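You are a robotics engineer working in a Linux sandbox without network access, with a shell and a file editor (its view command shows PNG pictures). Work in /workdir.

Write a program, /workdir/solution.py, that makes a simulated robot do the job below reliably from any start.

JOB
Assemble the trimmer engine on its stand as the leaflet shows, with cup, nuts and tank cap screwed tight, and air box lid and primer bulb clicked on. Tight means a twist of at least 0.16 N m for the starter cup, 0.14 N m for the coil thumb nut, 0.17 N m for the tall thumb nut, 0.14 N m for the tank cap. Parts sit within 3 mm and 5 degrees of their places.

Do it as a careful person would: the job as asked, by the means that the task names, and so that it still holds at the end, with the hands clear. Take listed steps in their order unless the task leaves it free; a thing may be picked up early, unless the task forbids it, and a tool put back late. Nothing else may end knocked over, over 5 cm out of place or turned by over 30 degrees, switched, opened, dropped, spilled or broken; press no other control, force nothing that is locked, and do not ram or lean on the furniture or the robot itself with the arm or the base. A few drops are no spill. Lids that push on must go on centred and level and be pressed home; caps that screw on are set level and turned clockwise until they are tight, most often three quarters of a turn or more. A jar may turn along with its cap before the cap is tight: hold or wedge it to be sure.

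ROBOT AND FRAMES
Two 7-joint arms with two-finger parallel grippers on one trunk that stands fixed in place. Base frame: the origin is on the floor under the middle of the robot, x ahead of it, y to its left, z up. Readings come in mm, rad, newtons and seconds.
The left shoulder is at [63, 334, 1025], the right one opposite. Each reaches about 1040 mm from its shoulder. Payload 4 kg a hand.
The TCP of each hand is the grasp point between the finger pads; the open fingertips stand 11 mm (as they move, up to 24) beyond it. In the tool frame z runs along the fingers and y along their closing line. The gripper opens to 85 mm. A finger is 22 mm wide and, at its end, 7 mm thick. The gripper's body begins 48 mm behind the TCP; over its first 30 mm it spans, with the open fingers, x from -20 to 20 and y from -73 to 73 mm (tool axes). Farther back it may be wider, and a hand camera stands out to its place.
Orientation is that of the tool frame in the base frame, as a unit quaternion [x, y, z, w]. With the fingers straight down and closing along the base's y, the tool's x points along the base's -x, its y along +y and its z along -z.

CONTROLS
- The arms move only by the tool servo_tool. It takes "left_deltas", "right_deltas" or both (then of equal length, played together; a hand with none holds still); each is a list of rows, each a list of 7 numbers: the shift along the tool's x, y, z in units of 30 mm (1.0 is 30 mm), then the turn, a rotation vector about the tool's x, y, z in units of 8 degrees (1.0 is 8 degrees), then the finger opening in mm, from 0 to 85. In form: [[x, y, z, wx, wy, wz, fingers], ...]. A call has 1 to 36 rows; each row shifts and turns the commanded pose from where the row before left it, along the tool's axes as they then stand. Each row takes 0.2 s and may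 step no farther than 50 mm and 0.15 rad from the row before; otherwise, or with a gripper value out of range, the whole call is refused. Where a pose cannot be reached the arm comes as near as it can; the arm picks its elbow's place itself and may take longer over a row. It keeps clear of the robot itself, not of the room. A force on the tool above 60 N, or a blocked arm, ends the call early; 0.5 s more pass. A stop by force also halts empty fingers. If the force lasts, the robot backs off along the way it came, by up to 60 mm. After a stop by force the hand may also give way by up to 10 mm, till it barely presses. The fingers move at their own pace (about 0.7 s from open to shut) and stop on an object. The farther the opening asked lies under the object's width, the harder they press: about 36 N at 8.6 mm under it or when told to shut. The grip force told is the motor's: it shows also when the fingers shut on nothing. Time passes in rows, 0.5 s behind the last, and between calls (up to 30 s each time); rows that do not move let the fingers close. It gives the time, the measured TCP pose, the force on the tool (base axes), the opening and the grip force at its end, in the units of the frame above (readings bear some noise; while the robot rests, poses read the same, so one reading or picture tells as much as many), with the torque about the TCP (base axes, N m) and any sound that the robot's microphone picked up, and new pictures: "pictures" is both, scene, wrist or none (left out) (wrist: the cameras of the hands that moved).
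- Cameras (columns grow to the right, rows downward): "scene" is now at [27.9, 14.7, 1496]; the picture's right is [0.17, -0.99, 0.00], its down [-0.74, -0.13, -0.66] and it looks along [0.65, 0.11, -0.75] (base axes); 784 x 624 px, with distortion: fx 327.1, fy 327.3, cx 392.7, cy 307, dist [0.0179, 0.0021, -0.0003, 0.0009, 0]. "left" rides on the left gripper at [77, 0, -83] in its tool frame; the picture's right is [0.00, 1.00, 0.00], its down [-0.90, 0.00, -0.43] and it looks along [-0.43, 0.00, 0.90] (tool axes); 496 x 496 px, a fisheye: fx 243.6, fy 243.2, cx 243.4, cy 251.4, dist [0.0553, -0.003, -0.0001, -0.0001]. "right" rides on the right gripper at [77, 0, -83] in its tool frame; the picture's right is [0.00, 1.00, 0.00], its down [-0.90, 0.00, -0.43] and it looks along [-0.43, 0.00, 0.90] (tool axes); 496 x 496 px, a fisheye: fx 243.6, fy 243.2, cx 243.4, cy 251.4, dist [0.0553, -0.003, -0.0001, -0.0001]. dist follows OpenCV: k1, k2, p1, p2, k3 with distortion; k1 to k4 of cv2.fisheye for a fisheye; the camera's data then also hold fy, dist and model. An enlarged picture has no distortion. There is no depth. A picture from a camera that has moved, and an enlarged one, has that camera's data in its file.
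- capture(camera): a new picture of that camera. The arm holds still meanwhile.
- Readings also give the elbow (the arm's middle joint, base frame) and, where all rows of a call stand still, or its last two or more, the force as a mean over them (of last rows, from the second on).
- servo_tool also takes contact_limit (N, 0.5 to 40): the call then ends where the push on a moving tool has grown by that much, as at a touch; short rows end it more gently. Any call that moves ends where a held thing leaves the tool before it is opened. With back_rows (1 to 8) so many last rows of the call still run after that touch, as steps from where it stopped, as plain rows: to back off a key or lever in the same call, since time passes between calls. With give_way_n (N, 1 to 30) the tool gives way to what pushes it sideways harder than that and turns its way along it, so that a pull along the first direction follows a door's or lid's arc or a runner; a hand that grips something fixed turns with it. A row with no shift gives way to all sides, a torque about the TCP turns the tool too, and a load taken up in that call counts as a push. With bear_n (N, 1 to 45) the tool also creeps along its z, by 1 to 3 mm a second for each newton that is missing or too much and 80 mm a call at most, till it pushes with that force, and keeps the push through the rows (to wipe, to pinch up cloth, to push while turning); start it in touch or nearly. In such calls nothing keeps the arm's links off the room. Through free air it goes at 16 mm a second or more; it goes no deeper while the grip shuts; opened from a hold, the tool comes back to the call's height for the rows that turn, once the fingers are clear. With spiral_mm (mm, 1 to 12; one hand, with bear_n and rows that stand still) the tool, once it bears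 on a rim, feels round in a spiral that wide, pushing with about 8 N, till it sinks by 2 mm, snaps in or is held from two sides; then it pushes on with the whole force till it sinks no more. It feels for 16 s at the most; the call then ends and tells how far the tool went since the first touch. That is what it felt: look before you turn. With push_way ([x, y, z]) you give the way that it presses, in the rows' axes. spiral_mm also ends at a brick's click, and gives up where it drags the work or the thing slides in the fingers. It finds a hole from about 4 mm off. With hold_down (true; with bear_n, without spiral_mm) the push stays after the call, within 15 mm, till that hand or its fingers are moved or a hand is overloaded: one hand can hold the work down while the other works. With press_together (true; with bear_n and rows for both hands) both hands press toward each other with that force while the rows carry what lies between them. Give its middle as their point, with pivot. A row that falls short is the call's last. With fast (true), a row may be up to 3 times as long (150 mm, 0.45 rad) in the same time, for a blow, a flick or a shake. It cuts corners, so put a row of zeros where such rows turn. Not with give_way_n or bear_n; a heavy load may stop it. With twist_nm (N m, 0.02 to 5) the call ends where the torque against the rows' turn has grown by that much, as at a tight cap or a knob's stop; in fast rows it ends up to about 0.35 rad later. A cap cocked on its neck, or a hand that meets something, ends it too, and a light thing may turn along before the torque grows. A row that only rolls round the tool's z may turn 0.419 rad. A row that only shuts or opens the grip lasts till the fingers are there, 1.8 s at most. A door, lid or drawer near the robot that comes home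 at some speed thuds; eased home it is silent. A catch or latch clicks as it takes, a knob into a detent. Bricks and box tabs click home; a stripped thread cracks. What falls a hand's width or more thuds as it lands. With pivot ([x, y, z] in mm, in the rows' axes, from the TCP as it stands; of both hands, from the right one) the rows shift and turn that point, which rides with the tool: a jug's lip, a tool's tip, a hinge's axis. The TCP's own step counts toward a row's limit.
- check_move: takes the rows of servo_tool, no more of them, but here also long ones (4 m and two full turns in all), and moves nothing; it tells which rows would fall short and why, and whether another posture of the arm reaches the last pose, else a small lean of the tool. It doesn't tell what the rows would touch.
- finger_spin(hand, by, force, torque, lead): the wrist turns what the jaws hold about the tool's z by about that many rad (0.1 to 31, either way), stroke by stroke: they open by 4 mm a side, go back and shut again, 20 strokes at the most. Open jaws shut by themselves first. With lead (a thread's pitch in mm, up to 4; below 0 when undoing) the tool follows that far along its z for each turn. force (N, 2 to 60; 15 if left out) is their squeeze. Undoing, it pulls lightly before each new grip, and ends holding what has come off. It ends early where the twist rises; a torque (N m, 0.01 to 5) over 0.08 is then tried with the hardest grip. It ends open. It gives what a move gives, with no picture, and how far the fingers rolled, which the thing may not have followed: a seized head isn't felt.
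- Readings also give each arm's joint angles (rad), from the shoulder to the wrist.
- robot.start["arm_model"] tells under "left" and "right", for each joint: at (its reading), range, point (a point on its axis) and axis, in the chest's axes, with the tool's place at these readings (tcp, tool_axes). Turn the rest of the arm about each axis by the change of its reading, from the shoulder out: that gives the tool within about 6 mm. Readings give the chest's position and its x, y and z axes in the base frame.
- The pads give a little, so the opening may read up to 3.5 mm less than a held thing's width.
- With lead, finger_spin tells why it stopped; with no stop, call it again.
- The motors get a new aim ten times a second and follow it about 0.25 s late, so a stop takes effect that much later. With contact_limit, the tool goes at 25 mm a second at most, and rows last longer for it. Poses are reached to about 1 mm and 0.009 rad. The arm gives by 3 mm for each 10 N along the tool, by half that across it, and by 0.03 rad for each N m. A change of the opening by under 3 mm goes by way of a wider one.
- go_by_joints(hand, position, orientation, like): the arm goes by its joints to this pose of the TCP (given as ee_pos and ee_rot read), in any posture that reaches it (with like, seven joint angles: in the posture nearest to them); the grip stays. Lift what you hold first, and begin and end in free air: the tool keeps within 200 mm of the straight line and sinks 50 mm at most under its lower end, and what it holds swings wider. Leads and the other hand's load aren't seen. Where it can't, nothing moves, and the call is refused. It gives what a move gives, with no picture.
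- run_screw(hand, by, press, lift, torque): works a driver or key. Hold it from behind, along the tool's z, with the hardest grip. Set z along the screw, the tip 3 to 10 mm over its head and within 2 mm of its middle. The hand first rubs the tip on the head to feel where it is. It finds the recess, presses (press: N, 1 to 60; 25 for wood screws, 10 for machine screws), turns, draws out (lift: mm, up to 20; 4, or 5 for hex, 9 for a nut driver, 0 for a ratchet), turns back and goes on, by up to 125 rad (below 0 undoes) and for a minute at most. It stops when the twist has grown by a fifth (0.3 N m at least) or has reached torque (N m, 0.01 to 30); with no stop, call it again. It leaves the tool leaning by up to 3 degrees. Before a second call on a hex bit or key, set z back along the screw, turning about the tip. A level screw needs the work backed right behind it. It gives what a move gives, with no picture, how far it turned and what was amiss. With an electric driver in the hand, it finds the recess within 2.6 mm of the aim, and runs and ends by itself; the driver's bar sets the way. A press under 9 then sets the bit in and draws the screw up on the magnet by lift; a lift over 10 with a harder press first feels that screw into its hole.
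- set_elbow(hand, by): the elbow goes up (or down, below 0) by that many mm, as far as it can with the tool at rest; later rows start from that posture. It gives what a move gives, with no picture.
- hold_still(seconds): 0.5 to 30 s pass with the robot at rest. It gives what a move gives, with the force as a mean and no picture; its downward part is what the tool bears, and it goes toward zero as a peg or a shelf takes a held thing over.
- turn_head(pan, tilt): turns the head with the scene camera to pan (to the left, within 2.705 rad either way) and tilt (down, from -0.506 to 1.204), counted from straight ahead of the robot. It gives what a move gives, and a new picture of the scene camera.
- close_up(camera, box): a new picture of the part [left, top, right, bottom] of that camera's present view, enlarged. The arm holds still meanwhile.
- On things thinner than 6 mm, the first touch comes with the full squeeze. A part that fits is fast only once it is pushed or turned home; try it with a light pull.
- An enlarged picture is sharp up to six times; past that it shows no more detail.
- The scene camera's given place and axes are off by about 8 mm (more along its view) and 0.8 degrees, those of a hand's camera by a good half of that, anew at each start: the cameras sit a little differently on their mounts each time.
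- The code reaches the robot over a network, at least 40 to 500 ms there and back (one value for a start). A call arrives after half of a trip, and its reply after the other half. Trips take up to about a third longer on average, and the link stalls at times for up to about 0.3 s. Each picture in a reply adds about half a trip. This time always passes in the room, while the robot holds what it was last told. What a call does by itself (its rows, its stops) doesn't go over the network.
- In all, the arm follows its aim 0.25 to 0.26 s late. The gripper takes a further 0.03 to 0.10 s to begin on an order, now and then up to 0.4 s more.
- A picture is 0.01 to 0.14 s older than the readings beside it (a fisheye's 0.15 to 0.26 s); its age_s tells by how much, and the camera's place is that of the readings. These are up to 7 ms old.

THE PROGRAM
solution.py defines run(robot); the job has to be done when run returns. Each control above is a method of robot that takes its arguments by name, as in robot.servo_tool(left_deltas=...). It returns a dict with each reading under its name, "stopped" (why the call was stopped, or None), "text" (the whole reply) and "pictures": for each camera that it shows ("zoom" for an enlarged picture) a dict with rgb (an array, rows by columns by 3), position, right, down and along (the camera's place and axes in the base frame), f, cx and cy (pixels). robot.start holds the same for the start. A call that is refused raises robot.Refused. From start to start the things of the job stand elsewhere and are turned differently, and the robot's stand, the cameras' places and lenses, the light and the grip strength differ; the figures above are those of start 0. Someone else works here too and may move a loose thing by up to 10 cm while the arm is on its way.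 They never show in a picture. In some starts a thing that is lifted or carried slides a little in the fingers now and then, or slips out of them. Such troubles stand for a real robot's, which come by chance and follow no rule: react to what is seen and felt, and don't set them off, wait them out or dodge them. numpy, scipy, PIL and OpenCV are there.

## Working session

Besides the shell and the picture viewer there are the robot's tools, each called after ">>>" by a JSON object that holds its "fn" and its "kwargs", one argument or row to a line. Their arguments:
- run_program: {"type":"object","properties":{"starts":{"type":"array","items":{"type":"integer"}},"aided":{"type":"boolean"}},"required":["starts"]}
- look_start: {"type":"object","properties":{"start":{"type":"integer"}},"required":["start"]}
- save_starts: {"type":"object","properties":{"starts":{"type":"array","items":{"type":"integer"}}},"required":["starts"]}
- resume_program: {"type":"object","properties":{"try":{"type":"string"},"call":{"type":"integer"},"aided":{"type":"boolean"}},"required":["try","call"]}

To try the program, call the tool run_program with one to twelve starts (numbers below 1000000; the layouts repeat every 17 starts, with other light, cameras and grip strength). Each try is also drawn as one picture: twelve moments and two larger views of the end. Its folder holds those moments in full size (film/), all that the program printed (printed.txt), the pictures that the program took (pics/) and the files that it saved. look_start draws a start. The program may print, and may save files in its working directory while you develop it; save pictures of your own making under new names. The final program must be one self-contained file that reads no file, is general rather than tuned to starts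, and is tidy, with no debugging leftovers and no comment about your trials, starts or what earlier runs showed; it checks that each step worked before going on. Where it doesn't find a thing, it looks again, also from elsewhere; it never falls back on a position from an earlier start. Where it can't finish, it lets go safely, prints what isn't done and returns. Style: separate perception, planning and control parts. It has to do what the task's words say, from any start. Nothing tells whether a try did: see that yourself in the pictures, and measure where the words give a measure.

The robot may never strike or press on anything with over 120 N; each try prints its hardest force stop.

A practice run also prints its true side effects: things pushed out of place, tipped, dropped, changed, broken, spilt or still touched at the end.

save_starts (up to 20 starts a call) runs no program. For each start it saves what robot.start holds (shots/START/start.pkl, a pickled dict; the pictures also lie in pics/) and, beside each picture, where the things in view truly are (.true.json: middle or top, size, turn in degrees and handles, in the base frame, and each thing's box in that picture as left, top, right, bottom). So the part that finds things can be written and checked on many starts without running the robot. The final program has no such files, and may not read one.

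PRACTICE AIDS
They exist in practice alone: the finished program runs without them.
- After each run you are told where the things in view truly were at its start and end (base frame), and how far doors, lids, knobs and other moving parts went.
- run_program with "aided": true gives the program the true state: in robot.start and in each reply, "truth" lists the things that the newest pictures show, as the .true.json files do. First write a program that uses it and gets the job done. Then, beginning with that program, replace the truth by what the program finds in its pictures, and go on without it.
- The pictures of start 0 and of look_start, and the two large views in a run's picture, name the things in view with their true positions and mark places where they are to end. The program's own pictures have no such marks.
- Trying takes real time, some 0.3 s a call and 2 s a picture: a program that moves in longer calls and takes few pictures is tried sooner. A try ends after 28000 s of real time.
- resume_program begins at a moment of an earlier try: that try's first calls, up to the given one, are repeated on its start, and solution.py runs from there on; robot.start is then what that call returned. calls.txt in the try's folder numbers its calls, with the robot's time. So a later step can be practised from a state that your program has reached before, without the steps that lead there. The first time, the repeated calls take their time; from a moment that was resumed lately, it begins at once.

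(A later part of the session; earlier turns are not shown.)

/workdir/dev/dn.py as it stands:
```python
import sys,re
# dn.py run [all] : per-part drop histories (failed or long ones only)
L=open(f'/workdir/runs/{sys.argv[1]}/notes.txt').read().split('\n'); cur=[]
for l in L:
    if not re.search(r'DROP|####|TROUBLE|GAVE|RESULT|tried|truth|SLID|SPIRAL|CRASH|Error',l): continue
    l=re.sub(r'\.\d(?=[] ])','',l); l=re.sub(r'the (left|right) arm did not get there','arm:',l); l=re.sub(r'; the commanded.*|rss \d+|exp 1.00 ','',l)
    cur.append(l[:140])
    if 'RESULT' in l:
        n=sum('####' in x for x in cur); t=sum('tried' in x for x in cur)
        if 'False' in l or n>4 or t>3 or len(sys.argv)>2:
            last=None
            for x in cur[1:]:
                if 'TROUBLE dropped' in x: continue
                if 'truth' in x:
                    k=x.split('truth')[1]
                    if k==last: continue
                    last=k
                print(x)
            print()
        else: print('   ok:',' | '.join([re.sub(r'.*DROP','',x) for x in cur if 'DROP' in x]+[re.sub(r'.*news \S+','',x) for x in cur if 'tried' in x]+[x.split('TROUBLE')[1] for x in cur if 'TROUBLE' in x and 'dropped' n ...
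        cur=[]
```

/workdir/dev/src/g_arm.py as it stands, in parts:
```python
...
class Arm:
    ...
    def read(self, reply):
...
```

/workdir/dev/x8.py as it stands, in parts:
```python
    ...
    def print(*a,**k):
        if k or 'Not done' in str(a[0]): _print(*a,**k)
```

>>> {"fn": "run_program", "kwargs": {
  "starts": [49,50,51,52,53,54],
  "aided": true
}}

```text
start 49: the simulator could not run this start; take another

start 50: the simulator could not run this start; take another

start 51: the program ran to its end; ended at 2392 s after 759 calls; force stops 0; side effects: none; picture: runs/033_start51/film.png
truly, at the start (base frame, mm): finned flywheel middle [601.0, 340.0, 754.0], turned -71.0 degrees; coil spacer middle [579.0, 146.0, 745.0], turned -87.0 degrees; coil spacer middle [609.0, -23.0, 745.0], turned -116.0 degrees; ignition coil middle [540.0, -74.0, 749.0], turned -75.0 degrees; fan cover middle [770.0, 343.0, 771.0], turned -95.0 degrees; pull starter middle [782.0, -135.0, 756.0], turned -82.0 degrees; pleated filter middle [660.0, -91.0, 749.0], turned -95.0 degrees; tank mount middle [623.0, 445.0, 749.0], turned -109.0 degrees; tank mount middle [641.0, 565.0, 749.0], turned -112.0 degrees; fuel tank middle [753.0, 500.0, 773.0], turned -98.0 degrees; starter cup middle [540.0, 243.0, 748.0], turned -104.0 degrees; coil thumb nut middle [516.0, 136.0, 751.0], turned -110.0 degrees; coil thumb nut middle [517.0, 67.0, 751.0], turned -129.0 degrees; tall thumb nut middle [706.0, -309.0, 752.0], turned -94.0 degrees; tall thumb nut middle [891.0, -301.0, 752.0], turned -60.0 degrees; air box lid middle [629.0, -199.0, 750.0], turned -75.0 degrees
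truly, at the end (base frame, mm): finned flywheel middle [695.0, 100.0, 817.0], turned -96.0 degrees; coil spacer middle [757.0, 125.0, 805.0], turned -112.0 degrees; coil spacer middle [721.0, 69.0, 756.0], turned 103.0 degrees; ignition coil middle [540.0, -74.0, 749.0], turned -75.0 degrees; fan cover middle [770.0, 343.0, 771.0], turned -95.0 degrees; pull starter middle [844.0, -188.0, 756.0], turned -80.0 degrees; pleated filter middle [761.0, -16.0, 795.0], turned 90.0 degrees; tank mount middle [769.0, 222.0, 769.0], turned -83.0 degrees; tank mount middle [661.0, 222.0, 769.0], turned -153.0 degrees; fuel tank middle [753.0, 500.0, 773.0], turned -98.0 degrees; starter cup middle [695.0, 100.0, 844.0], turned -113.0 degrees; coil thumb nut middle [516.0, 136.0, 751.0], turned -110.0 degrees; coil thumb nut middle [517.0, 67.0, 751.0], turned -129.0 degrees; tall thumb nut middle [706.0, -309.0, 752.0], turned -94.0 degrees; tall thumb nut middle [891.0, -301.0, 752.0], turned -60.0 degrees; air box lid middle [761.0, -16.0, 800.0], turned -90.0 degrees
0 ok; 1 ok; 2 ok; 3 FAILED; 7 ok; 8 ok; 9 ok; 10 ok; 11 ok; Not done: ignition coil, coil thumb nut, coil thumb nut, fuel tank, tank cap, fan cover, pull starter, tall thumb nut, tall thumb nut

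start 52: the program ran to its end; ended at 2557 s after 759 calls; force stops 0; side effects: en tank on the floor; picture: runs/033_start52/film.png
truly, at the start (base frame, mm): finned flywheel middle [568.0, 331.0, 754.0], turned -118.0 degrees; coil spacer middle [616.0, 202.0, 745.0], turned -87.0 degrees; coil spacer middle [569.0, 114.0, 745.0], turned -106.0 degrees; ignition coil middle [534.0, -108.0, 749.0], turned -81.0 degrees; fan cover middle [772.0, 367.0, 771.0], turned -85.0 degrees; pull starter middle [779.0, -144.0, 756.0], turned -86.0 degrees; pleated filter middle [647.0, -102.0, 749.0], turned -125.0 degrees; tank mount middle [511.0, 449.0, 749.0], turned -104.0 degrees; tank mount middle [652.0, 446.0, 749.0], turned -99.0 degrees; fuel tank middle [756.0, 524.0, 773.0], turned -87.0 degrees; starter cup middle [563.0, 206.0, 748.0], turned -89.0 degrees; coil thumb nut middle [609.0, 95.0, 751.0], turned -122.0 degrees; coil thumb nut middle [588.0, -12.0, 751.0], turned -63.0 degrees; tall thumb nut middle [869.0, -182.0, 752.0], turned -79.0 degrees; tall thumb nut middle [722.0, -306.0, 752.0], turned -59.0 degrees; air box lid middle [632.0, -251.0, 750.0], turned -76.0 degrees
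truly, at the end (base frame, mm): finned flywheel middle [497.0, 254.0, 754.0], turned 132.0 degrees; coil spacer middle [616.0, 202.0, 745.0], turned -87.0 degrees; coil spacer middle [757.0, 125.0, 805.0], turned 121.0 degrees; ignition coil middle [534.0, -108.0, 749.0], turned -81.0 degrees; fan cover middle [772.0, 367.0, 771.0], turned -85.0 degrees; pull starter middle [779.0, -144.0, 756.0], turned -86.0 degrees; pleated filter middle [761.0, -16.0, 795.0], turned -90.0 degrees; tank mount middle [769.0, 222.0, 769.0], turned -123.0 degrees; tank mount middle [661.0, 222.0, 769.0], turned 12.0 degrees; fuel tank middle [-447.0, 251.0, 28.0], turned 39.0 degrees; starter cup middle [592.0, 289.0, 748.0], turned -93.0 degrees; coil thumb nut middle [609.0, 95.0, 751.0], turned -122.0 degrees; coil thumb nut middle [588.0, -12.0, 751.0], turned -63.0 degrees; tall thumb nut middle [869.0, -182.0, 752.0], turned -79.0 degrees; tall thumb nut middle [722.0, -306.0, 752.0], turned -59.0 degrees; air box lid middle [761.0, -16.0, 799.0], turned -91.0 degrees
0 FAILED; 2 ok; 3 FAILED; 7 ok; 8 ok; 9 ok; 10 ok; 11 ok; 12 FAILED; Not done: starter cup, ignition coil, coil thumb nut, coil thumb nut, tank cap, fan cover, pull starter, tall thumb nut, tall thumb nut

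start 53: the simulator could not run this start; take another

start 54: the simulator could not run this start; take another
```

```bash
cd /workdir; ls -d runs/033*; python3 dev/dn.py 033_start51; echo ======; python3 dev/dn.py 033_start52
```

```text
runs/033_start49
runs/033_start50
runs/033_start51
runs/033_start52
runs/033_start53
runs/033_start54
   ok:  flywheel 8/17 [608 251 788] |  [595 261 759] 6
   ok:  starter cup 8/14 [642 147 828] |  [631 157 756] 2
   ok:  coil spacer 5/13 [660 137 859] |  [515 241 744] 0
186: DROP coil spacer 10/13 [734 59 878]
199:    truth [([757, 125, 805], 180), ([721, 69, 756], 43)]
199: tried [757 74 805] 0.29 news 0.00 [765 55 806] 90
206: tried [619 -24 743] 0.35 news 0.02 [619 -7 746] 90
212: tried [611 -23 752] 0.45 news 0.01 [619 -25 761] 83
218: tried [616 -14 744] 0.35 news 0.00 [619 4 746] 90
225: tried [757 74 840] 0.32 news 0.00 [751 74 830] 63
270: tried [693 33 852] 0.44 news 0.46 [693 36 853] 0
276: tried [693 35 874] 0.54 news 0.46 [694 36 853] 0
282: tried [686 112 851] 0.50 news 0.25 [684 104 855] 91
288: tried [690 88 851] 0.61 news 0.25 [685 99 855] 94
294: tried [683 97 852] 0.47 news 0.25 [684 103 848] 104
306: tried [845 99 789] 0.00 exp 0.64 news 0.27 [835 101 782] 86
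324: tried [653 230 767] 0.00 exp 0.64 news 0.27 [657 213 754] 90
344: tried [693 -24 793] 0.37 news 0.16 [683 -22 792] 90
357: tried [889 255 747] 0.57 news 0.11 [887 254 746] 89
370: GAVE UP coil spacer too long
374: RESULT 3 coil spacer False 646 s 

   ok:  primer bulb 7/15 [631 -48 766] |  [587 -24 749] 90 |  [777 -249 749] 0
457: DROP air filter 7/10 [743 -37 814]
470:    truth [([734, -94, 749], 180)]
470: tried [761 -16 795] 0.76 exp 0.61 news 0.00 [767 -16 756] 0
476: tried [739 -94 746] 1.00 news 1.00 [733 -94 748] 0
476: #### 15 pull starter Carrying right tilt 24 24 grip 49 to [858 -188 740] 0 from [796 -133 740] 0
498:    truth [([844, -188, 756], 0)]
498: tried [841 -176 751] 0.82 news 0.92 [843 -188 755] 0
498: #### 8 air filter Carrying right tilt 18 18 grip 54 to [725 -160 740] 0 from [734 -94 740] 0
520:    truth [([725, -160, 749], 180)]
520: tried [732 -164 747] 1.00 news 1.00 [724 -160 748] 0
520: #### 8 air filter Placing right tilt 16 16 grip 42 to [761 -16 786] 0 from [724 -160 740] 0
535: SPIRAL at [-0.48 -0.42 -0.26 0.25 0.19 0.39] F [-1 -0.68 5] M [-0.02 -0.05 0.04] 42.00 stopped in row 2 (right hand): it sank and bears
538: RESULT 8 air filter True 336 s 

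   ok:  air box lid 6/15 [677 -164 749] |  [674 -154 749] 0
594: DROP tank mount 9/16 [696 288 790]
607:    truth [([669, 275, 749], 107), ([641, 565, 749], 0)]
607: tried [666 277 746] 0.81 news 0.97 [668 275 749] 105
607: #### 10 tank mount Pushing left tilt 6 6 grip 0 to [605 315 752] 105 from [663 282 752] 105
621:    truth [([661, 279, 748], 111), ([641, 565, 749], 0)]
621: tried [658 280 747] 0.78 news 0.98 [660 278 748] 111
621: #### 10 tank mount Carrying left tilt 30 30 grip 21 to [601 342 752] 111 from [656 286 752] 111
630: SLID
649:    truth [([604, 351, 748], 111), ([641, 565, 749], 0)]
649: tried [602 348 747] 0.84 news 0.92 [604 351 749] 112
649: #### 10 tank mount Carrying left tilt 30 59 grip 21 to [781 -249 744] 24 from [601 343 753] 112
675:    truth [([781, -249, 749], 0), ([641, 565, 749], 0)]
675: tried [780 -248 746] 0.94 news 1.00 [780 -249 749] 0
675: #### 10 tank mount Carrying right tilt 12 12 grip 12 to [665 -190 740] 0 from [781 -249 740] 0
697:    truth [([665, -188, 749], 0), ([641, 565, 749], 0)]
697: tried [663 -187 747] 0.90 news 1.00 [664 -188 749] 0
697: #### 10 tank mount Placing left tilt 20 20 grip 12 to [768 222 760] 0 from [665 -188 740] 0
714: RESULT 10 tank mount True 474 s 

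   ok:  tank mount 9/22 [578 474 766] |  [578 484 749] 0
======
60: DROP flywheel 7/17 [579 257 764]
73:    truth [([574, 265, 754], 0)]
73: tried [555 281 750] 0.77 news 0.57 [573 265 753] 0
73: #### 0 flywheel Placing left tilt 8 8 grip 34 to [695 100 802] 0 from [573 265 739] 0
84: TROUBLE arm: (stopped in row 11 (left hand): the held thing left the tool
94:    truth [([600, 208, 768], 7)]
94: tried [596 228 750] 0.84 news 0.81 [599 208 766] 7
94: #### 0 flywheel Placing left tilt 3 8 grip 34 to [695 100 802] 0 from [597 208 752] 7
105: TROUBLE arm: (stopped in row 12 (left hand): the held thing left the tool
115:    truth [([494, 177, 754], 180)]
115: tried [695 100 817] 0.00 exp 0.61 news 0.00 [683 96 779] 31
121: tried [475 138 750] 0.78 news 0.55 [493 178 754] 179
121: #### 1 starter cup Carrying left tilt 6 6 grip 35 to [541 323 739] 0 from [561 201 739] 0
124: TROUBLE it is not where it was
134:    truth [([592, 289, 748], 0)]
134: tried [590 288 745] 0.93 news 0.97 [591 288 747] 0
134: #### 0 flywheel Pushing left tilt 6 6 grip 0 to [532 216 768] 179 from [494 178 768] 179
148:    truth [([526, 212, 754], 180)]
148: tried [540 201 750] 0.81 news 0.59 [525 212 754] 179
148: #### 0 flywheel Pushing left tilt 6 6 grip 0 to [525 183 768] 179 from [525 213 768] 179
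162:    truth [([525, 187, 754], 180)]
162: tried [545 208 750] 0.71 news 0.60 [524 188 753] 180
162: #### 0 flywheel Pushing left tilt 6 6 grip 0 to [524 224 768] 180 from [524 188 768] 180
176:    truth [([528, 221, 754], 180)]
176: tried [534 195 750] 0.80 news 0.54 [527 221 754] 178
176: #### 0 flywheel Pushing left tilt 6 6 grip 0 to [527 179 768] 178 from [527 221 768] 178
190:    truth [([525, 184, 754], 180)]
190: tried [545 206 750] 0.77 news 0.59 [524 184 754] 179
190: #### 0 flywheel Pushing left tilt 6 6 grip 0 to [524 227 768] 179 from [524 185 768] 179
204:    truth [([530, 220, 754], 180)]
204: tried [519 188 750] 0.76 news 0.55 [529 220 754] 179
204: #### 0 flywheel Pushing left tilt 6 6 grip 0 to [529 184 768] 179 from [529 220 768] 179
218:    truth [([528, 188, 754], 180)]
218: tried [545 208 750] 0.79 news 0.61 [526 188 754] 178
218: #### 0 flywheel Pushing left tilt 6 6 grip 0 to [527 225 768] 178 from [527 189 768] 178
232: tried [520 189 750] 0.79 news 0.56 [530 219 754] 178
232: #### 0 flywheel Pushing left tilt 6 6 grip 0 to [530 184 768] 178 from [530 220 768] 178
246:    truth [([529, 187, 754], 180)]
246: tried [545 208 750] 0.82 news 0.61 [528 187 754] 178
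246: #### 0 flywheel Pushing left tilt 6 6 grip 0 to [528 223 768] 178 from [528 187 768] 178
254: GAVE UP flywheel too long
258: RESULT 0 flywheel False 664 s 

   ok:  coil spacer 10/13 [727 131 861] |  [759 128 798] 69 |  [710 133 804] 0
314: RESULT 3 coil spacer False 24 s 

   ok:  primer bulb 8/19 [594 -70 767] |  [588 -81 749] 0
   ok:  air filter 6/11 [717 -78 802] |  [708 -88 748] 0 |  [660 -127 748] 0
   ok:  air box lid 9/17 [686 -98 782] |  [679 -111 749] 0
   ok:  tank mount 12/20 [683 298 755] |  [670 310 748] 0 |  [769 222 769] 1 |  it slipped out of the fingers
   ok:  tank mount 8/14 [659 257 783] |  [662 232 769] 90 |  [673 276 752] 63 |  [541 411 748] 0
606: DROP fuel tank 12/18 [725 298 810]
619:    truth [([700, 221, 794], 174)]
619: tried [700 225 785] 0.84 news 0.94 [700 221 794] 174
619: #### 12 fuel tank Carrying left tilt 30 30 grip 55.30 to [634 -217 806] 174 from [703 221 827] 174
641:    truth [([627, -217, 773], 180)]
641: tried [619 -218 766] 0.93 news 0.96 [626 -216 773] 180
641: #### 12 fuel tank Carrying right tilt 36 54 grip 55.30 to [598 380 804] 90 from [626 -217 806] 180
669:    truth [([597, 475, 776], 155)]
669: tried [603 492 765] 0.79 news 0.94 [596 475 775] 155
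669: #### 12 fuel tank Carrying left tilt 25 35 grip 55.30 to [573 419 804] 96 from [594 489 805] 155
693:    truth [([-447, 251, 28], 90)]
693: tried [459 241 766] 0.15 news 0.60 [508 253 767] 90
699: tried [417 218 838] 0.24 news 0.25 [446 155 767] 90
705: tried [543 221 765] 0.17 news 0.03 [586 195 767] 90
711: tried [541 413 747] 0.21 news 0.00 [450 420 769] 84
749: GAVE UP fuel tank too long
753: RESULT 12 fuel tank False 639 s 
```

```bash
cd /workdir; for s in 49 50 53 54; do echo == $s; ls runs/033_start$s | wc -l; tail -n 2 runs/033_start$s/notes.txt | cut -c1-200; grep -c RESULT runs/033_start$s/notes.txt; grep RESULT runs/033_start$s/notes.txt | tail -1; done; echo; awk -F: '$1>=50 && $1<=106' runs/033_start52/notes.txt | cut -c1-220; echo; awk -F: '$1>=305 && $1<=316' runs/033_start52/notes.txt | cut -c1-220; echo;  awk -F: '$1>=641 && $1<=690' runs/033_start52/notes.txt | cut -c1-220
```

```text
== 49
91
212: travelled 7 [-0.22 1.9 -0.56] [0.09 0.66 -0.17 1.4 0.28 0.74 -0.42] 310 
214: travelled 9 [3.6 -0.26 -1.5] [-0.43 0.68 -0.29 1.4 0.18 0.74 0.09] 448 
0
== 50
94
215: travelled 7 [-0.99 0.24 0.35] [0.14 0.65 -0.08 1.4 0.18 0.74 -0.34] 303 
217: travelled 9 [0.61 -1.5 1.2] [-0.38 0.66 -0.20 1.4 0.08 0.73 0.15] 432 
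0
== 53
107
262: travelled 7 [0.06 -2.4 0.66] [-0.09 0.67 0.37 1.4 -0.45 0.80 0.55] -362 
264: travelled 9 [0.51 1.7 0.56] [0.45 0.69 0.50 1.4 -0.36 0.77 0.04] -218 
1
91: RESULT 0 flywheel True 94 s rss 608
== 54
115
288: travelled 7 [2.1 -0.04 -1.0] [0.44 0.74 -0.15 1.3 0.24 0.82 -0.37] 218 
290: travelled 9 [0.65 -0.23 2.3] [-0.06 0.74 -0.26 1.3 0.15 0.81 0.10] 350 
2
130: RESULT 1 starter cup True 66 s rss 542

51: survey []
51: #### 0 flywheel Placing left tilt 8 8 grip 34 to [695.0 100.0 802.0] 0 from [569.0 331.0 739.0] 0
52: travelled 12 [3.6 2.2 0.42] [-0.09 0.65 -0.12 1.7 0.14 0.62 -0.12] 356 
53: seen [-0.29 0.64] 0.80
55: down [-1.5 -0.13 0.42] 
57: seen [-0.07 1.2] 0.75
57: gripped 33.80 41.90 [1.7 0.40 -0.47 -0.30 0.09 0.05] bias [-0.18 0.04 0.47 -0.06 -0.38 -0.00]
59: hold [0.13 0.01 -0.20 -0.07 -0.03 -0.00] 0.80 33.80
60: DROP flywheel 7/17 [579.0 257.0 764.0]
63: TROUBLE dropped
63: FIND flywheel
64: travelled 14 [0.50 0.50 0.20] [-0.62 0.35 0.06 1.7 -0.03 0.88 -0.00] 420 
67: survey []
68: travelled 12 [-0.44 1.3 -2.2] [-0.03 0.47 -0.16 1.8 0.12 0.66 -0.11] 340 
70: travelled 6 [1.3 0.91 0.98] [0.27 0.41 -0.11 2.0 0.17 0.55 -0.41] 290 
72: travelled 8 [1.8 -1.8 -0.32] [-0.31 0.42 -0.20 2.0 0.08 0.55 0.18] 384 
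73:    truth [([574, 265, 754], 0)]
73: tried [555.0 281.0 750.0] 0.77 exp 1.00 news 0.57 [573.4 265.1 753.6] 0
73: FOUND [573.0 265.0 754.0] 0 36s
73: #### 0 flywheel Placing left tilt 8 8 grip 34 to [695.0 100.0 802.0] 0 from [573.0 265.0 739.0] 0
74: travelled 7 [-0.65 -0.98 1.6] [0.03 0.66 -0.14 1.7 0.13 0.63 -0.06] 326 
75: seen [0.68 0.60] 0.83
77: down [0.36 -0.38 -0.08] 
79: seen [0.01 0.44] 0.84
79: gripped 34.00 42.40 [0.50 -0.55 0.21 -0.04 -0.34 0.14] bias [-0.12 -0.00 0.30 -0.12 -0.46 -0.00]
81: hold [0.01 0.04 -0.00 0.15 0.16 0.00] 0.82 34.00
82: travelled 14 [-54.9 42.7 24.2] [0.21 0.71 -0.19 1.2 0.15 1.1 -0.12] 277 stopped in row 11 (left hand): the held thing left the tool; the commanded pose is now the measured one
84: TROUBLE the left arm did not get there (stopped in row 11 (left hand): the held thing left the tool; the commanded pose is now the measured one)
84: FIND flywheel
85: travelled 17 [-0.40 1.3 1.3] [-0.55 0.35 0.16 1.7 -0.07 0.89 0.04] 412 
88: survey [('starter cup', [561.0, 201.0, 739.0]), ('coil spacer', [917.0, -30.0, 739.0])]
89: travelled 14 [0.07 -2.3 -4.1] [0.12 0.56 -0.11 1.7 0.09 0.74 -0.08] 310 
91: travelled 6 [0.57 0.64 1.5] [0.37 0.48 -0.07 1.9 0.13 0.62 -0.33] 265 
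93: travelled 8 [-0.22 -0.38 -0.54] [-0.15 0.49 -0.15 1.9 0.05 0.61 0.18] 365 
94:    truth [([600, 208, 768], 7)]
94: tried [596.0 228.0 750.0] 0.84 exp 1.00 news 0.81 [599.1 208.8 766.6] 7
94: FOUND [599.0 209.0 767.0] 7 47s
94: #### 0 flywheel Placing left tilt 3 8 grip 34 to [695.0 100.0 802.0] 0 from [597.0 208.0 752.0] 7
95: travelled 7 [0.84 0.64 2.3] [0.12 0.77 -0.13 1.4 0.06 0.93 -0.11] 300 
96: seen [-0.13 0.30] 0.75
98: down [-0.89 0.26 -0.50] 
100: seen [0.25 0.66] 0.80
100: gripped 33.30 41.60 [-1.2 -0.61 0.92 0.08 -0.06 0.53] bias [-0.12 -0.02 0.19 0.11 -0.36 0.01]
102: hold [-0.19 0.08 0.27 0.11 0.19 0.01] 0.89 33.30
103: travelled 11 [-3.1 -0.98 22.4] [0.29 0.87 -0.14 0.93 0.12 1.2 -0.05] 241 stopped in row 12 (left hand): the held thing left the tool; the commanded pose is now the measured one
105: TROUBLE the left arm did not get there (stopped in row 12 (left hand): the held thing left the tool; the commanded pose is now the measured one)
105: FIND flywheel
106: travelled 19 [0.30 -0.20 -2.6] [-0.52 0.35 0.20 1.8 -0.09 0.87 0.04] 408 

306: inspected [-0.22 0.20 0.46 0.35 -0.32 -0.00] [0.96 0.96 0.97 0.66]
306: RESULT 2 coil spacer True 145 s rss 674
307: travelled 19 [-0.80 0.00 -3.0] [-0.63 0.35 0.05 1.7 -0.03 0.87 -0.00] 422 
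310: survey []
310: GAVE UP coil spacer no hand can get at the coil spacer
314: RESULT 3 coil spacer False 24 s rss 674
315: travelled 4 [-0.20 0.00 0.10] [-0.62 0.35 0.06 1.7 -0.02 0.87 -0.02] 417 
316: travelled 4 [-1.0 0.20 0.40] [-0.46 0.35 0.28 1.8 -0.13 0.88 0.08] -398 

641:    truth [([627, -217, 773], 180)]
641: tried [619.0 -218.0 766.0] 0.93 exp 1.00 news 0.96 [626.6 -216.6 773.2] 180
641: FOUND [627.0 -217.0 773.0] 180 74s
641: #### 12 fuel tank Carrying right tilt 36 54 grip 55.30 to [598.0 380.0 804.0] 90 from [626.0 -217.0 806.0] 180
642: travelled 9 [-1.2 0.72 -0.92] [0.36 0.81 0.23 1.3 -0.27 1.2 -0.39] -227 
643: travelled 9 [-0.69 -0.38 -0.49] [0.01 1.2 0.17 0.69 -0.59 1.7 -0.71] -332 
644: seen [-0.02 -0.39] 0.90
646: down [-0.07 -1.0 0.49] 
648: seen [-0.74 -0.78] 0.91
648: gripped 55.90 41.90 [0.21 -0.09 1.4 -0.22 -0.18 -0.52] bias [0.03 -0.01 -0.00 0.04 -0.07 -0.03]
650: hold [-0.01 -0.04 -0.02 -0.00 -0.01 -0.01] 0.84 55.90
652: travelled 34 [-0.21 -0.13 1.5] [0.56 1.4 -0.84 0.62 0.12 0.53 0.94] -115 
654: set down at [-1.6 -0.79 0.66 -0.23 -0.11 -0.07] F [0.00 -0.04 1.9] M [-0.08 0.02 -0.01] 55.90 
656: FIND fuel tank
657: travelled 15 [2.1 1.4 -0.70] [-0.20 0.66 -0.83 2.2 -1.2 -0.48 1.4] -384 
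659: travelled 15 [-5.8 -0.20 0.50] [-0.04 0.43 0.89 1.8 -0.44 0.95 0.39] -344 
663: survey [('tank cap', None)]
664: travelled 8 [-3.3 -1.6 -0.31] [-0.03 0.48 0.39 1.7 -0.29 0.74 0.24] 342 
666: travelled 6 [2.2 2.4 0.98] [0.28 0.43 0.42 1.9 -0.22 0.60 -0.04] 284 
668: travelled 8 [1.2 0.06 2.0] [-0.31 0.42 0.34 1.9 -0.38 0.63 0.60] 390 
669:    truth [([597, 475, 776], 155)]
669: tried [603.0 492.0 765.0] 0.79 exp 1.00 news 0.94 [596.7 475.0 775.6] 155
669: FOUND [597.0 475.0 776.0] 155 78s
669: #### 12 fuel tank Carrying left tilt 25 35 grip 55.30 to [573.0 419.0 804.0] 96 from [594.0 489.0 805.0] 155
670: travelled 14 [0.23 -1.4 -1.8] [0.55 0.89 1.1 1.6 -0.50 0.81 -1.0] 163 
672: seen [-0.09 0.02] 0.91
674: down [-0.76 0.09 0.62] 
676: seen [-1.5 0.26] 0.89
676: gripped 56.20 41.10 [0.12 -0.67 0.46 0.22 0.00 0.20] bias [0.09 -0.13 0.96 0.08 -0.95 -0.09]
678: hold [0.04 0.04 0.09 -0.01 0.09 -0.02] 0.89 56.20
679: travelled 22 [1.1 0.45 2.3] [-0.29 1.2 -0.40 0.73 0.30 1.9 -0.16] 448 
681: set down at [-0.93 -0.11 -0.02 -0.18 -0.14 0.03] F [-0.56 -0.18 5.2] M [0.01 -0.05 0.02] 56.20 stopped in row 7 (left hand): the force on the tool changed by as much as was asked; 's line, as far along as the tool g
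683: FIND fuel tank
684: travelled 13 [-1.5 -0.50 -2.3] [-0.58 0.35 0.11 1.8 -0.04 0.87 0.00] 413 
687: survey []
688: travelled 13 [-1.3 1.4 1.8] [0.03 0.31 -0.24 1.9 0.10 0.84 -0.10] 333 
690: travelled 6 [1.1 1.3 0.41] [0.30 0.24 -0.29 2.1 0.14 0.76 -0.45] 306 
```

```bash
cd /workdir; for s in 49 50 53 54; do echo == $s; grep -E "DROP|####|TROUBLE|GAVE|RESULT|tried|truth|SLID|SPIRAL|CRASH|Error|spots" runs/033_start$s/notes.txt | cut -c1-170 | awk '!(/truth/ && $0==last){print} /truth/{last=$0}' | uniq -f1 | head -40; ls -l --time-style=full-iso runs/033_start$s/notes.txt | cut -c30-; done;  ls -l --time-style=full-iso runs/033_start5[12]/notes.txt | cut -c30-; free -m; dmesg 2>/dev/null | tail -3
```

```text
== 49
51: #### 0 flywheel Placing left tilt 8 8 grip 34 to [695.0 100.0 802.0] 0 from [617.0 362.0 739.0] 0
60: DROP flywheel 11/17 [673.0 169.0 878.0]
63: TROUBLE dropped
73:    truth [([72, 922, 14], 180)]
73: tried [692.0 347.0 751.0] 0.23 exp 0.80 news 0.08 [730.5 334.5 753.5] 180
79:    truth [([72, 922, 14], 180)]
79: tried [652.0 327.0 796.0] 0.30 exp 1.00 news 0.00 [710.8 314.0 792.0] 119
85:    truth [([72, 922, 14], 180)]
85: tried [684.0 133.0 807.0] 0.00 exp 0.60 news 0.00 [684.7 101.4 781.1] 26
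132:    truth [([72, 922, 14], 180)]
132: tried [804.0 85.0 812.0] 0.00 exp 0.78 news 0.11 [811.1 74.8 761.0] 180
138:    truth [([72, 922, 14], 180)]
138: tried [695.0 39.0 867.0] 0.10 exp 0.79 news 0.12 [710.5 42.5 761.0] 180
144:    truth [([72, 922, 14], 180)]
144: tried [696.0 160.0 859.0] 0.08 exp 0.93 news 0.08 [727.1 187.1 761.0] 180
150:    truth [([72, 922, 14], 180)]
150: tried [693.0 95.0 848.0] 0.00 exp 0.64 news 0.07 [685.6 107.4 781.2] 32
156:    truth [([72, 922, 14], 180)]
156: tried [652.0 337.0 750.0] 0.00 exp 0.77 news 0.25 [715.9 353.2 737.7] 113
163:    truth [([72, 922, 14], 180)]
163: tried [751.0 -26.0 804.0] 0.02 exp 0.77 news 0.12 [736.7 6.6 753.5] 180
170: spots [922.0 133.0 790.0 919.0 -1.0 783.0] 14s
170:    truth [([72, 922, 14], 180)]
170: spots [920.0 236.0 790.0 958.0 -108.0 754.0 937.0 239.0 754.0 864.0 154.0 814.0 942.0 -18.0 783.0 936.0 239.0 754.0 941.0 171.0 754.0] 38s
176:    truth [([72, 922, 14], 180)]
176: tried [864.0 154.0 814.0] 0.14 exp 0.98 news 0.10 [848.2 149.0 753.5] 180
182: spots [917.0 103.0 783.0 932.0 146.0 790.0 920.0 251.0 783.0 900.0 244.0 783.0] 29s
182:    truth [([72, 922, 14], 180)]
188: spots [] 22s
188:    truth [([72, 922, 14], 180)]
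195: spots [926.0 -10.0 783.0 921.0 -38.0 783.0 942.0 -129.0 783.0] 19s
195:    truth [([72, 922, 14], 180)]
201: spots [779.0 77.0 790.0] 35s
201:    truth [([72, 922, 14], 180)]
209: tried [779.0 77.0 790.0] 0.00 exp 0.68 news 0.12 [812.6 83.3 761.0] 0
 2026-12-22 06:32:18.808056986 +0000 runs/033_start49/notes.txt
== 50
51: #### 0 flywheel Placing left tilt 8 8 grip 34 to [695.0 100.0 802.0] 0 from [575.0 348.0 739.0] 0
60: DROP flywheel 15/17 [695.0 100.0 856.0]
63: TROUBLE dropped
73:    truth [([281, -206, 14], 180)]
73: tried [695.0 100.0 816.0] 0.00 exp 0.61 news 0.00 [683.4 97.1 780.1] 30
79:    truth [([281, -206, 14], 180)]
79: tried [535.0 379.0 750.0] 0.05 exp 1.00 news 0.13 [517.5 407.0 753.5] 180
85:    truth [([281, -206, 14], 180)]
85: tried [504.0 357.0 796.0] 0.25 exp 1.00 news 0.09 [464.9 323.9 776.3] 90
91:    truth [([281, -206, 14], 180)]
91: tried [695.0 99.0 851.0] 0.00 exp 0.61 news 0.00 [685.0 105.1 780.9] 29
138:    truth [([281, -206, 14], 180)]
138: tried [754.0 124.0 812.0] 0.31 exp 0.87 news 0.28 [785.8 92.7 778.1] 110
144:    truth [([281, -206, 14], 180)]
144: tried [697.0 167.0 859.0] 0.09 exp 0.97 news 0.09 [727.1 189.0 761.0] 180
150:    truth [([281, -206, 14], 180)]
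150: tried [695.0 39.0 864.0] 0.37 exp 1.00 news 0.09 [715.4 32.2 842.9] 90
156:    truth [([281, -206, 14], 180)]
156: tried [749.0 42.0 801.0] 0.00 exp 0.73 news 0.13 [736.8 12.9 761.0] 180
162: spots [908.0 2.0 791.0 890.0 -117.0 783.0 876.0 -111.0 801.0 927.0 34.0 790.0 911.0 -45.0 887.0 988.0 87.0 858.0 978.0 253.0 783.0] 21s
162:    truth [([281, -206, 14], 180)]
162: spots [879.0 72.0 816.0 885.0 4.0 783.0 886.0 -117.0 783.0 908.0 2.0 791.0 923.0 -94.0 754.0 987.0 244.0 754.0 838.0 -109.0 790.0 987.0 242.0 783.0 974.0 178.0 754.0
168:    truth [([281, -206, 14], 180)]
174: spots [912.0 1.0 791.0 910.0 12.0 791.0 894.0 32.0 783.0] 38s
174:    truth [([281, -206, 14], 180)]
186: spots [611.0 175.0 783.0] 28s
186:    truth [([281, -206, 14], 180)]
192: tried [611.0 175.0 783.0] 0.00 exp 0.86 news 0.04 [652.8 171.7 732.6] 137
199: spots [897.0 -118.0 783.0 911.0 25.0 783.0 886.0 -91.0 783.0 908.0 -100.0 754.0] 15s
199:    truth [([281, -206, 14], 180)]
205: spots [646.0 -128.0 783.0 646.0 -128.0 783.0 860.0 -112.0 783.0] 18s
205:    truth [([281, -206, 14], 180)]
211: tried [646.0 -128.0 783.0] 0.27 exp 1.00 news 0.13 [666.3 -120.4 800.9] 90
4 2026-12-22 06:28:56.716951408 +0000 runs/033_start50/notes.txt
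== 53
51: #### 0 flywheel Placing left tilt 8 8 grip 34 to [695.0 100.0 802.0] 0 from [572.0 323.0 739.0] 0
60: DROP flywheel 10/17 [634.0 164.0 878.0]
63: TROUBLE dropped
73:    truth [([577, 128, 754], 0)]
73: tried [553.0 155.0 761.0] 0.82 exp 1.00 news 0.56 [576.7 128.0 753.8] 0
73: #### 0 flywheel Placing left tilt 8 8 grip 34 to [695.0 100.0 802.0] 0 from [577.0 128.0 740.0] 0
88: SPIRAL at [0.29 -0.56 0.20 0.32 0.90 -0.02] F [-2.5 0.78 2.6] M [-0.01 -0.02 -0.02] 33.10 stopped in row 2 (left hand): it sank and bears again, or is held from two s
91: RESULT 0 flywheel True 94 s rss 608
95: #### 1 starter cup Placing left tilt 8 8 grip 35 to [695.0 100.0 831.0] 0 from [536.0 221.0 739.0] 0
104: DROP starter cup 11/15 [658.0 102.0 852.0]
107: TROUBLE dropped
117:    truth [([1175, 636, 18], 90)]
117: tried [695.0 100.0 840.0] 0.46 exp 1.00 news 0.00 [694.8 100.2 844.1] 3
163:    truth [([1175, 636, 18], 90)]
163: tried [696.0 33.0 853.0] 0.51 exp 1.00 news 0.28 [717.4 32.1 856.1] 87
169:    truth [([1175, 636, 18], 90)]
169: tried [805.0 124.0 808.0] 0.53 exp 1.00 news 0.30 [813.5 102.2 818.8] 90
175:    truth [([1175, 636, 18], 90)]
175: tried [805.0 92.0 808.0] 0.51 exp 1.00 news 0.42 [801.9 96.1 818.8] 90
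181:    truth [([1175, 636, 18], 90)]
181: tried [727.0 26.0 774.0] 0.42 exp 0.88 news 0.29 [728.8 13.5 764.3] 90
187:    truth [([1175, 636, 18], 90)]
187: tried [685.0 156.0 805.0] 0.05 exp 0.67 news 0.37 [684.8 147.0 764.3] 90
194:    truth [([1175, 636, 18], 90)]
194: tried [769.0 -17.0 800.0] 0.00 exp 0.67 news 0.58 [780.9 -9.1 776.1] 87
200:    truth [([1175, 636, 18], 90)]
200: tried [697.0 3.0 765.0] 0.00 exp 0.67 news 0.34 [689.7 -16.2 743.1] 76
207:    truth [([1175, 636, 18], 90)]
207: tried [583.0 42.0 768.0] 0.15 exp 1.00 news 0.15 [578.8 53.1 756.8] 90
213: spots [] 14s
213:    truth [([1175, 636, 18], 90)]
213: spots [] 11s
219: spots [718.0 13.0 790.0] 23s
219:    truth [([1175, 636, 18], 90)]
225: tried [718.0 13.0 790.0] 0.53 exp 1.00 news 0.25 [721.4 27.6 789.8] 90
231: spots [] 7s
231:    truth [([1175, 636, 18], 90)]
238: spots [] 15s
238:    truth [([1175, 636, 18], 90)]
244: spots [] 15s
7 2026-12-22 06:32:18.808056986 +0000 runs/033_start53/notes.txt
== 54
51: #### 0 flywheel Placing left tilt 8 8 grip 34 to [695.0 100.0 803.0] 0 from [590.0 325.0 740.0] 0
60: DROP flywheel 8/17 [603.0 239.0 788.0]
63: TROUBLE dropped
73:    truth [([593, 266, 764], 14)]
73: tried [585.0 263.0 750.0] 0.93 exp 1.00 news 0.86 [593.3 265.6 763.7] 13
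73: #### 0 flywheel Placing left tilt 15 8 grip 34 to [695.0 100.0 803.0] 0 from [593.0 262.0 750.0] 13
88: RESULT 0 flywheel True 91 s rss 542
92: #### 1 starter cup Placing left tilt 8 8 grip 35 to [695.0 100.0 832.0] 0 from [581.0 221.0 740.0] 0
101: DROP starter cup 9/14 [639.0 105.0 839.0]
104: TROUBLE dropped
114:    truth [([583, 181, 748], 0)]
114: tried [582.0 181.0 746.0] 0.95 exp 1.00 news 1.00 [582.6 181.1 747.9] 0
114: #### 1 starter cup Placing left tilt 8 8 grip 35 to [695.0 100.0 832.0] 0 from [583.0 181.0 740.0] 0
130: #### 1 starter cup Screwing left tilt 8 8 grip 35 to [695.0 100.0 832.0] 0 from [695.0 100.0 836.0] 0
130: RESULT 1 starter cup True 66 s rss 542
134: #### 2 coil spacer Placing left tilt 16 16 grip 14 to [757.0 126.0 800.0] 0 from [593.0 40.0 740.0] 0
143: DROP coil spacer 11/13 [757.0 126.0 844.0]
146: TROUBLE dropped
156:    truth [([728, 110, 828], 0), ([532, 83, 745], 0)]
156: tried [757.0 126.0 805.0] 0.14 exp 1.00 news 0.03 [757.3 125.8 814.3] 1
162:    truth [([728, 110, 828], 0), ([532, 83, 745], 0)]
162: tried [762.0 117.0 804.0] 0.16 exp 1.00 news 0.08 [759.2 125.1 804.8] 0
168:    truth [([728, 110, 828], 0), ([532, 83, 745], 0)]
168: tried [772.0 118.0 803.0] 0.15 exp 1.00 news 0.08 [759.2 124.9 804.8] 1
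174:    truth [([728, 110, 828], 0), ([532, 83, 745], 0)]
174: tried [703.0 108.0 860.0] 0.58 exp 1.00 news 0.09 [712.8 102.9 858.6] 90
180:    truth [([728, 110, 828], 0), ([532, 83, 745], 0)]
180: tried [765.0 106.0 803.0] 0.20 exp 0.99 news 0.11 [760.2 123.5 806.7] 90
186:    truth [([728, 110, 828], 0), ([532, 83, 745], 0)]
186: tried [755.0 126.0 815.0] 0.19 exp 1.00 news 0.03 [757.0 125.9 814.4] 1
192:    truth [([728, 110, 828], 0), ([532, 83, 745], 0)]
192: tried [757.0 127.0 840.0] 0.36 exp 1.00 news 0.00 [750.1 128.5 833.2] 68
235:    truth [([728, 110, 828], 0), ([532, 83, 745], 0)]
235: tried [746.0 123.0 803.0] 0.21 exp 0.81 news 0.30 [738.6 119.6 802.3] 102
241:    truth [([728, 110, 828], 0), ([532, 83, 745], 0)]
241: tried [605.0 95.0 748.0] 0.61 exp 0.69 news 0.83 [600.1 83.0 746.7] 90
248:    truth [([728, 110, 828], 0), ([532, 83, 745], 0)]
248: tried [695.0 -22.0 790.0] 0.43 exp 1.00 news 0.24 [689.7 -9.2 793.0] 90
254:    truth [([728, 110, 828], 0), ([532, 83, 745], 0)]
254: tried [697.0 -11.0 789.0] 0.58 exp 1.00 news 0.19 [703.8 2.9 793.0] 90
9 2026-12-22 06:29:16.708058992 +0000 runs/033_start54/notes.txt
7 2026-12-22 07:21:29.428024481 +0000 runs/033_start51/notes.txt
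6 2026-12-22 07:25:07.228022082 +0000 runs/033_start52/notes.txt
               total        used        free      shared  buff/cache   available
Mem:            3987         304        3763          13          85        3682
Swap:              0           0           0
```

```bash
cd /workdir; cat > dev/slips.py <<'EOF'
import glob,re,collections,sys
carries=collections.Counter(); slips=collections.Counter(); out=[]
for f in sorted(glob.glob('/workdir/runs/*/notes.txt')):
    run=f.split('/')[3]
    if int(run[:3])<int(sys.argv[1]): continue
    L=open(f).read().split('\n'); cur=None; drop=False; s=[]; n=0
    for i,l in enumerate(L):
        m=re.search(r'#### \d+ (.*?) (Placing|Carrying|Pushing|Screwing|Pressing)',l)
        if m: cur=m.group(1); drop=False; skill=m.group(2)
        if 'gripped' in l and cur: carries[cur]+=1; n+=1
        if 'DROP' in l: carries[cur]-=1; n-=1
        if 'TROUBLE' in l and ('left the tool' in l or 'slipped' in l):
            slips[cur]+=1; r=re.search(r'row (\d+)',l); s.append('%s#%d(%s)'%(cur,n,r.group(1) if r else '-'))
    if n>3: print(run,n,' '.join(s))
print({k:(slips[k],carries[k]) for k in carries})
EOF
python3 dev/slips.py 15; grep -A8 -E "^#(82|103) " runs/033_start52/calls.log | grep -E "^#|left_(ee_pos|finger|gripper|wrist)|time" | cut -c1-200
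```

```text
027_start18 19 fuel tank#13(9)
027_start19 19 flywheel#1(11) fuel tank#14(11)
027_start20 18 
027_start21 17 
027_start22 18 coil spacer#3(8)
027_start23 18 
029_start23 7 
030_start30 13 
030_start31 16 
030_start32 12 
030_start34 16 
030_start35 9 
030_start36 10 
030_start37 7 
031_start18 20 fuel tank#13(8) fan cover#16(13)
031_start24 18 
031_start38 19 
031_start39 20 
031_start41 21 
031_start42 24 
031_start43 19 
033_start51 14 
033_start52 13 flywheel#1(11) flywheel#2(12) tank mount#8(-)
{'flywheel': (3, 37), 'starter cup': (0, 33), 'coil spacer': (2, 48), 'ignition coil': (0, 12), 'coil thumb nut': (0, 24), 'primer bulb': (0, 32), 'air filter': (0, 30), 'air box lid': (0, 40), 'tank mount': (1, 52), 'fuel tank': (3, 24), 'tank cap': (0, 19), 'fan cover': (1, 12), 'pull starter': (0, 11), 'tall thumb nut': (0, 21)}
#82 servo_tool {'left_deltas': '18 rows'}
time_s: 224.8
left_ee_pos: [637.6, 143.4, 923.3]
left_wrist_force: [0.2, 0.0, 0.2]
left_finger_gap: 0.1
left_gripper_force: 34.0
#103 servo_tool {'left_deltas': '15 rows'}
time_s: 280.8
left_ee_pos: [687.8, 100.4, 920.8]
left_wrist_force: [-0.4, -0.4, -1.6]
left_finger_gap: 0.0
left_gripper_force: 34.3
```

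```bash
cd /workdir; for f in runs/0[12]*/printed.txt runs/03*/printed.txt; do r=$(grep -E "left the tool|slipped|oddly" $f | sed -E 's/the (left|right) arm did not get there//; s/; the commanded.*//; s/stopped in//; s/\((left|right) hand\)//; s/the held thing left the tool//' | cut -c1-60 | tr '\n' '|'); e=$(grep -c "assembled" $f); echo "$(echo $f | cut -d/ -f2) $e $r"; done | awk 'NF>2 || $2>0'; grep -h -B3 SLID runs/0[23]*/notes.txt | grep -E "hold" | cut -c1-120 | head -30
```

```text
021_start0 0 <run_path>.Trouble: the left arm was stopped on its way:  ro|
027_start18 1 fuel tank:  ( row 9 : |
027_start19 1 flywheel:  ( row 11 : |fuel tank:  ( row 11 : |
027_start20 1 
027_start21 1 
027_start22 1 coil spacer:  ( row 8 : |
027_start23 1 
029_start18 0 coil spacer:  ( row 19 : |
031_start18 1 fuel tank:  ( row 8 : |fan cover:  ( row 13 : |
031_start24 1 
032_start44 1 
032_start45 1 
032_start46 1 
032_start47 1 
032_start48 1 fuel tank:  ( row 22 : |
72: hold [-0.03 -0.00 0.06 0.01 0.02 0.01] 1.00 42.00
74: hold [-0.02 -0.00 -2.2 0.02 -3.2 0.03] 1.00 42.00
230: hold [-0.61 -0.14 2.1 0.01 -1.3 0.00] 0.87 23.90
107: hold [0.02 -0.00 -0.02 -0.02 -0.13 -0.00] 0.93 13.60
109: hold [0.25 -0.11 -0.24 0.01 5.1 -0.00] 0.88 13.60
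53: hold [0.06 -0.08 0.33 0.03 3.1 -0.00] 0.98 19.60
55: hold [0.15 -0.10 0.04 0.02 6.4 -0.00] 0.90 19.60
109: hold [0.07 -0.01 -0.36 0.01 0.90 0.00] 0.92 13.90
111: hold [0.19 0.02 0.05 -0.02 5.0 0.00] 0.89 13.90
187: hold [0.19 0.05 -2.6 -0.03 -3.9 -0.00] 0.88 13.10
1535: hold [0.34 -0.04 -1.3 -0.00 -1.1 0.00] 0.84 24.00
1538: hold [0.24 -0.02 0.22 0.03 -10.3 0.00] 0.81 24.00
698: hold [-0.46 -0.16 -1.7 0.00 0.65 -0.01] 0.94 41.20
129: hold [0.31 0.08 -1.2 -0.04 -1.2 -0.00] 0.89 34.80
131: hold [0.45 0.08 -1.9 0.04 -1.4 -0.00] 0.89 34.80
567: hold [-0.03 -0.01 0.05 -0.01 0.00 0.00] 0.94 53.90
569: hold [-0.30 -0.01 -0.08 -0.12 -5.2 -0.16] 0.97 53.90
213: hold [-0.12 -0.15 0.41 0.01 -2.6 0.00] 0.93 14.00
215: hold [0.27 -0.35 -2.5 0.01 -2.3 0.01] 0.84 14.00
345: hold [0.57 -0.02 -1.6 -0.00 0.82 -0.02] 0.76 12.80
582: hold [0.13 -0.03 -0.08 -0.00 -8.6 -0.00] 0.91 19.20
411: hold [0.47 -0.05 -0.10 0.00 -7.4 -0.02] 0.91 19.30
630: hold [0.14 0.01 -3.4 0.00 -1.5 -0.00] 0.78 19.30
417: hold [-0.01 0.00 -0.06 -0.01 -0.10 0.00] 1.00 42.10
420: hold [-0.13 -0.06 -1.9 0.01 -1.1 -0.09] 0.99 42.10
561: hold [-0.22 0.02 -3.3 0.01 1.7 -0.01] 0.80 11.10
```

>>> {"fn": "save_starts", "kwargs": {
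  "starts": [54]
}}

```text
shots/54: start.pkl, pics/000_scene.true.json, pics/000_right.true.json, pics/000_left.true.json
```

```bash
cd /workdir; grep -A32 -E "^#(3|4|60) " runs/033_start54/calls.log | cut -c1-250 | head -75; cat runs/033_start54/pics/005_scene.json | head -c 900; echo; ls runs/033_start54/pics | sed -n 7,24p | tr '\n' ' '; cat runs/033_start54/pics/$(ls runs/033_start54/pics | grep zoom.json | head -1)
```

```text
#3 turn_head {'pan': 0.0, 'tilt': 0.82}
time_s: 17.6
left_ee_pos: [430.4, 619.8, 959.8]
left_ee_rot: [0.936, 0.341, 0.082, -0.028]
left_wrist_force: [-0.1, -0.2, -1.1]
left_moment: [0.0, 0.02, 0.02]
left_finger_gap: 85.1
left_gripper_force: 0.1
left_joint angles: [-0.635, 0.349, 0.04, 1.74, -0.016, 0.881, -0.019]
left_elbow: [171.3, 420.3, 1420.4]
right_ee_pos: [430.4, -620.0, 959.8]
right_ee_rot: [0.936, -0.34, 0.08, 0.031]
right_wrist_force: [0.4, -0.4, 0.1]
right_moment: [-0.01, -0.02, 0.02]
right_finger_gap: 85.0
right_gripper_force: 0.0
right_joint angles: [-0.621, 0.349, 0.054, 1.74, -0.014, 0.881, -0.019]
right_elbow: [174.0, -418.5, 1422.1]
chest position: [0.1, 0.0, 1024.8]
chest axes: [[1.0, 0.0, 0.0], [0.0, 1.0, 0.0], [0.0, 0.0, 1.0]]
head pan, tilt: [0.002, 0.822]
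#4 close_up {'camera': 'scene', 'box': [156, 118, 628, 495]}
1.67 times; it has an f, cx and cy of its own
#5 turn_head {'pan': 0.1564848051976721, 'tilt': 0.8173602828679943}
time_s: 19.5
left_ee_pos: [430.4, 619.8, 959.8]
left_ee_rot: [0.936, 0.341, 0.082, -0.028]
left_wrist_force: [2.8, 0.2, -0.7]
left_moment: [-0.01, -0.02, -0.02]
left_finger_gap: 85.1
left_gripper_force: 0.0
left_joint angles: [-0.635, 0.349, 0.04, 1.74, -0.016, 0.881, -0.019]
left_elbow: [171.3, 420.3, 1420.4]
right_ee_pos: [430.4, -620.0, 959.8]
right_ee_rot: [0.936, -0.34, 0.08, 0.031]
right_wrist_force: [0.6, 0.4, -0.2]
right_moment: [0.0, 0.01, 0.03]
right_finger_gap: 85.0
right_gripper_force: 0.1
right_joint angles: [-0.621, 0.349, 0.054, 1.74, -0.014, 0.881, -0.019]
right_elbow: [174.0, -418.5, 1422.1]
chest position: [0.1, 0.0, 1024.8]
chest axes: [[1.0, 0.0, 0.0], [0.0, 1.0, 0.0], [0.0, 0.0, 1.0]]
head pan, tilt: [0.157, 0.817]
#6 close_up {'camera': 'scene', 'box': [156, 118, 628, 495]}
1.67 times; it has an f, cx and cy of its own
#7 close_up {'camera': 'scene', 'box': [285, 195, 512, 376]}
3.46 times; it has an f, cx and cy of its own
#8 servo_tool {'left_deltas': '22 rows'}
time_s: 26.1
left_ee_pos: [673.1, 125.0, 949.5]
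left_ee_rot: [0.965, -0.158, 0.206, 0.031]
left_wrist_force: [-0.3, 0.0, -0.5]
left_mean force: [0.09, -0.25, 0.08]
--
#60 servo_tool {'left_deltas': '11 rows'}
time_s: 150.2
left_ee_pos: [620.0, 206.2, 893.7]
left_ee_rot: [0.991, -0.116, 0.071, 0.011]
left_wrist_force: [0.2, 0.2, -0.5]
left_moment: [0.0, -0.03, 0.02]
left_finger_gap: 48.3
left_gripper_force: 0.0
left_joint angles: [0.101, 0.67, -0.188, 1.431, 0.143, 0.909, -0.089]
left_elbow: [318.7, 311.7, 1356.2]
right_ee_pos: [429.5, -619.0, 960.6]
right_ee_rot: [0.936, -0.342, 0.08, 0.03]
right_wrist_force: [-0.8, -0.4, -0.4]
right_moment: [-0.01, 0.01, 0.03]
right_finger_gap: 85.0
right_gripper_force: 0.0
right_joint angles: [-0.506, 0.346, 0.208, 1.745, -0.089, 0.887, 0.047]
right_elbow: [183.5, -403.9, 1420.4]
left joints allow a turn about the tool's z of: [3.665, -3.84]
chest position: [0.2, 0.0, 1024.8]
{"position": [30.7, 0.2, 1498.1], "right": [0.0023, -1.0, 0.0], "down": [-0.7329, -0.0017, -0.6803], "along": [0.6803, 0.0016, -0.7329], "f": 385.9, "cx": 392.7, "cy": 307.0, "fy": 386.1, "dist": [0.0179, 0.0021, -0.0003, 0.0009, 0], "model": "radial", "age_s": 0.038}
005_scene.json 005_scene.png 006_zoom.json 006_zoom.png 007_scene.json 007_scene.png 008_zoom.json 008_zoom.png 009_zoom.json 009_zoom.png 013_zoom.json 013_zoom.png 020_zoom.json 020_zoom.png 026_zoom.json 026_zoom.png 033_zoom.json 033_zoom.png {"position": [30.7, 0.2, 1498.1], "right": [0.0023, -1.0, 0.0], "down": [-0.7329, -0.0017, -0.6803], "along": [0.6803, 0.0015, -0.7329], "f": 645.4, "cx": 393.7, "cy": 315.4, "age_s": 0.045}
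```

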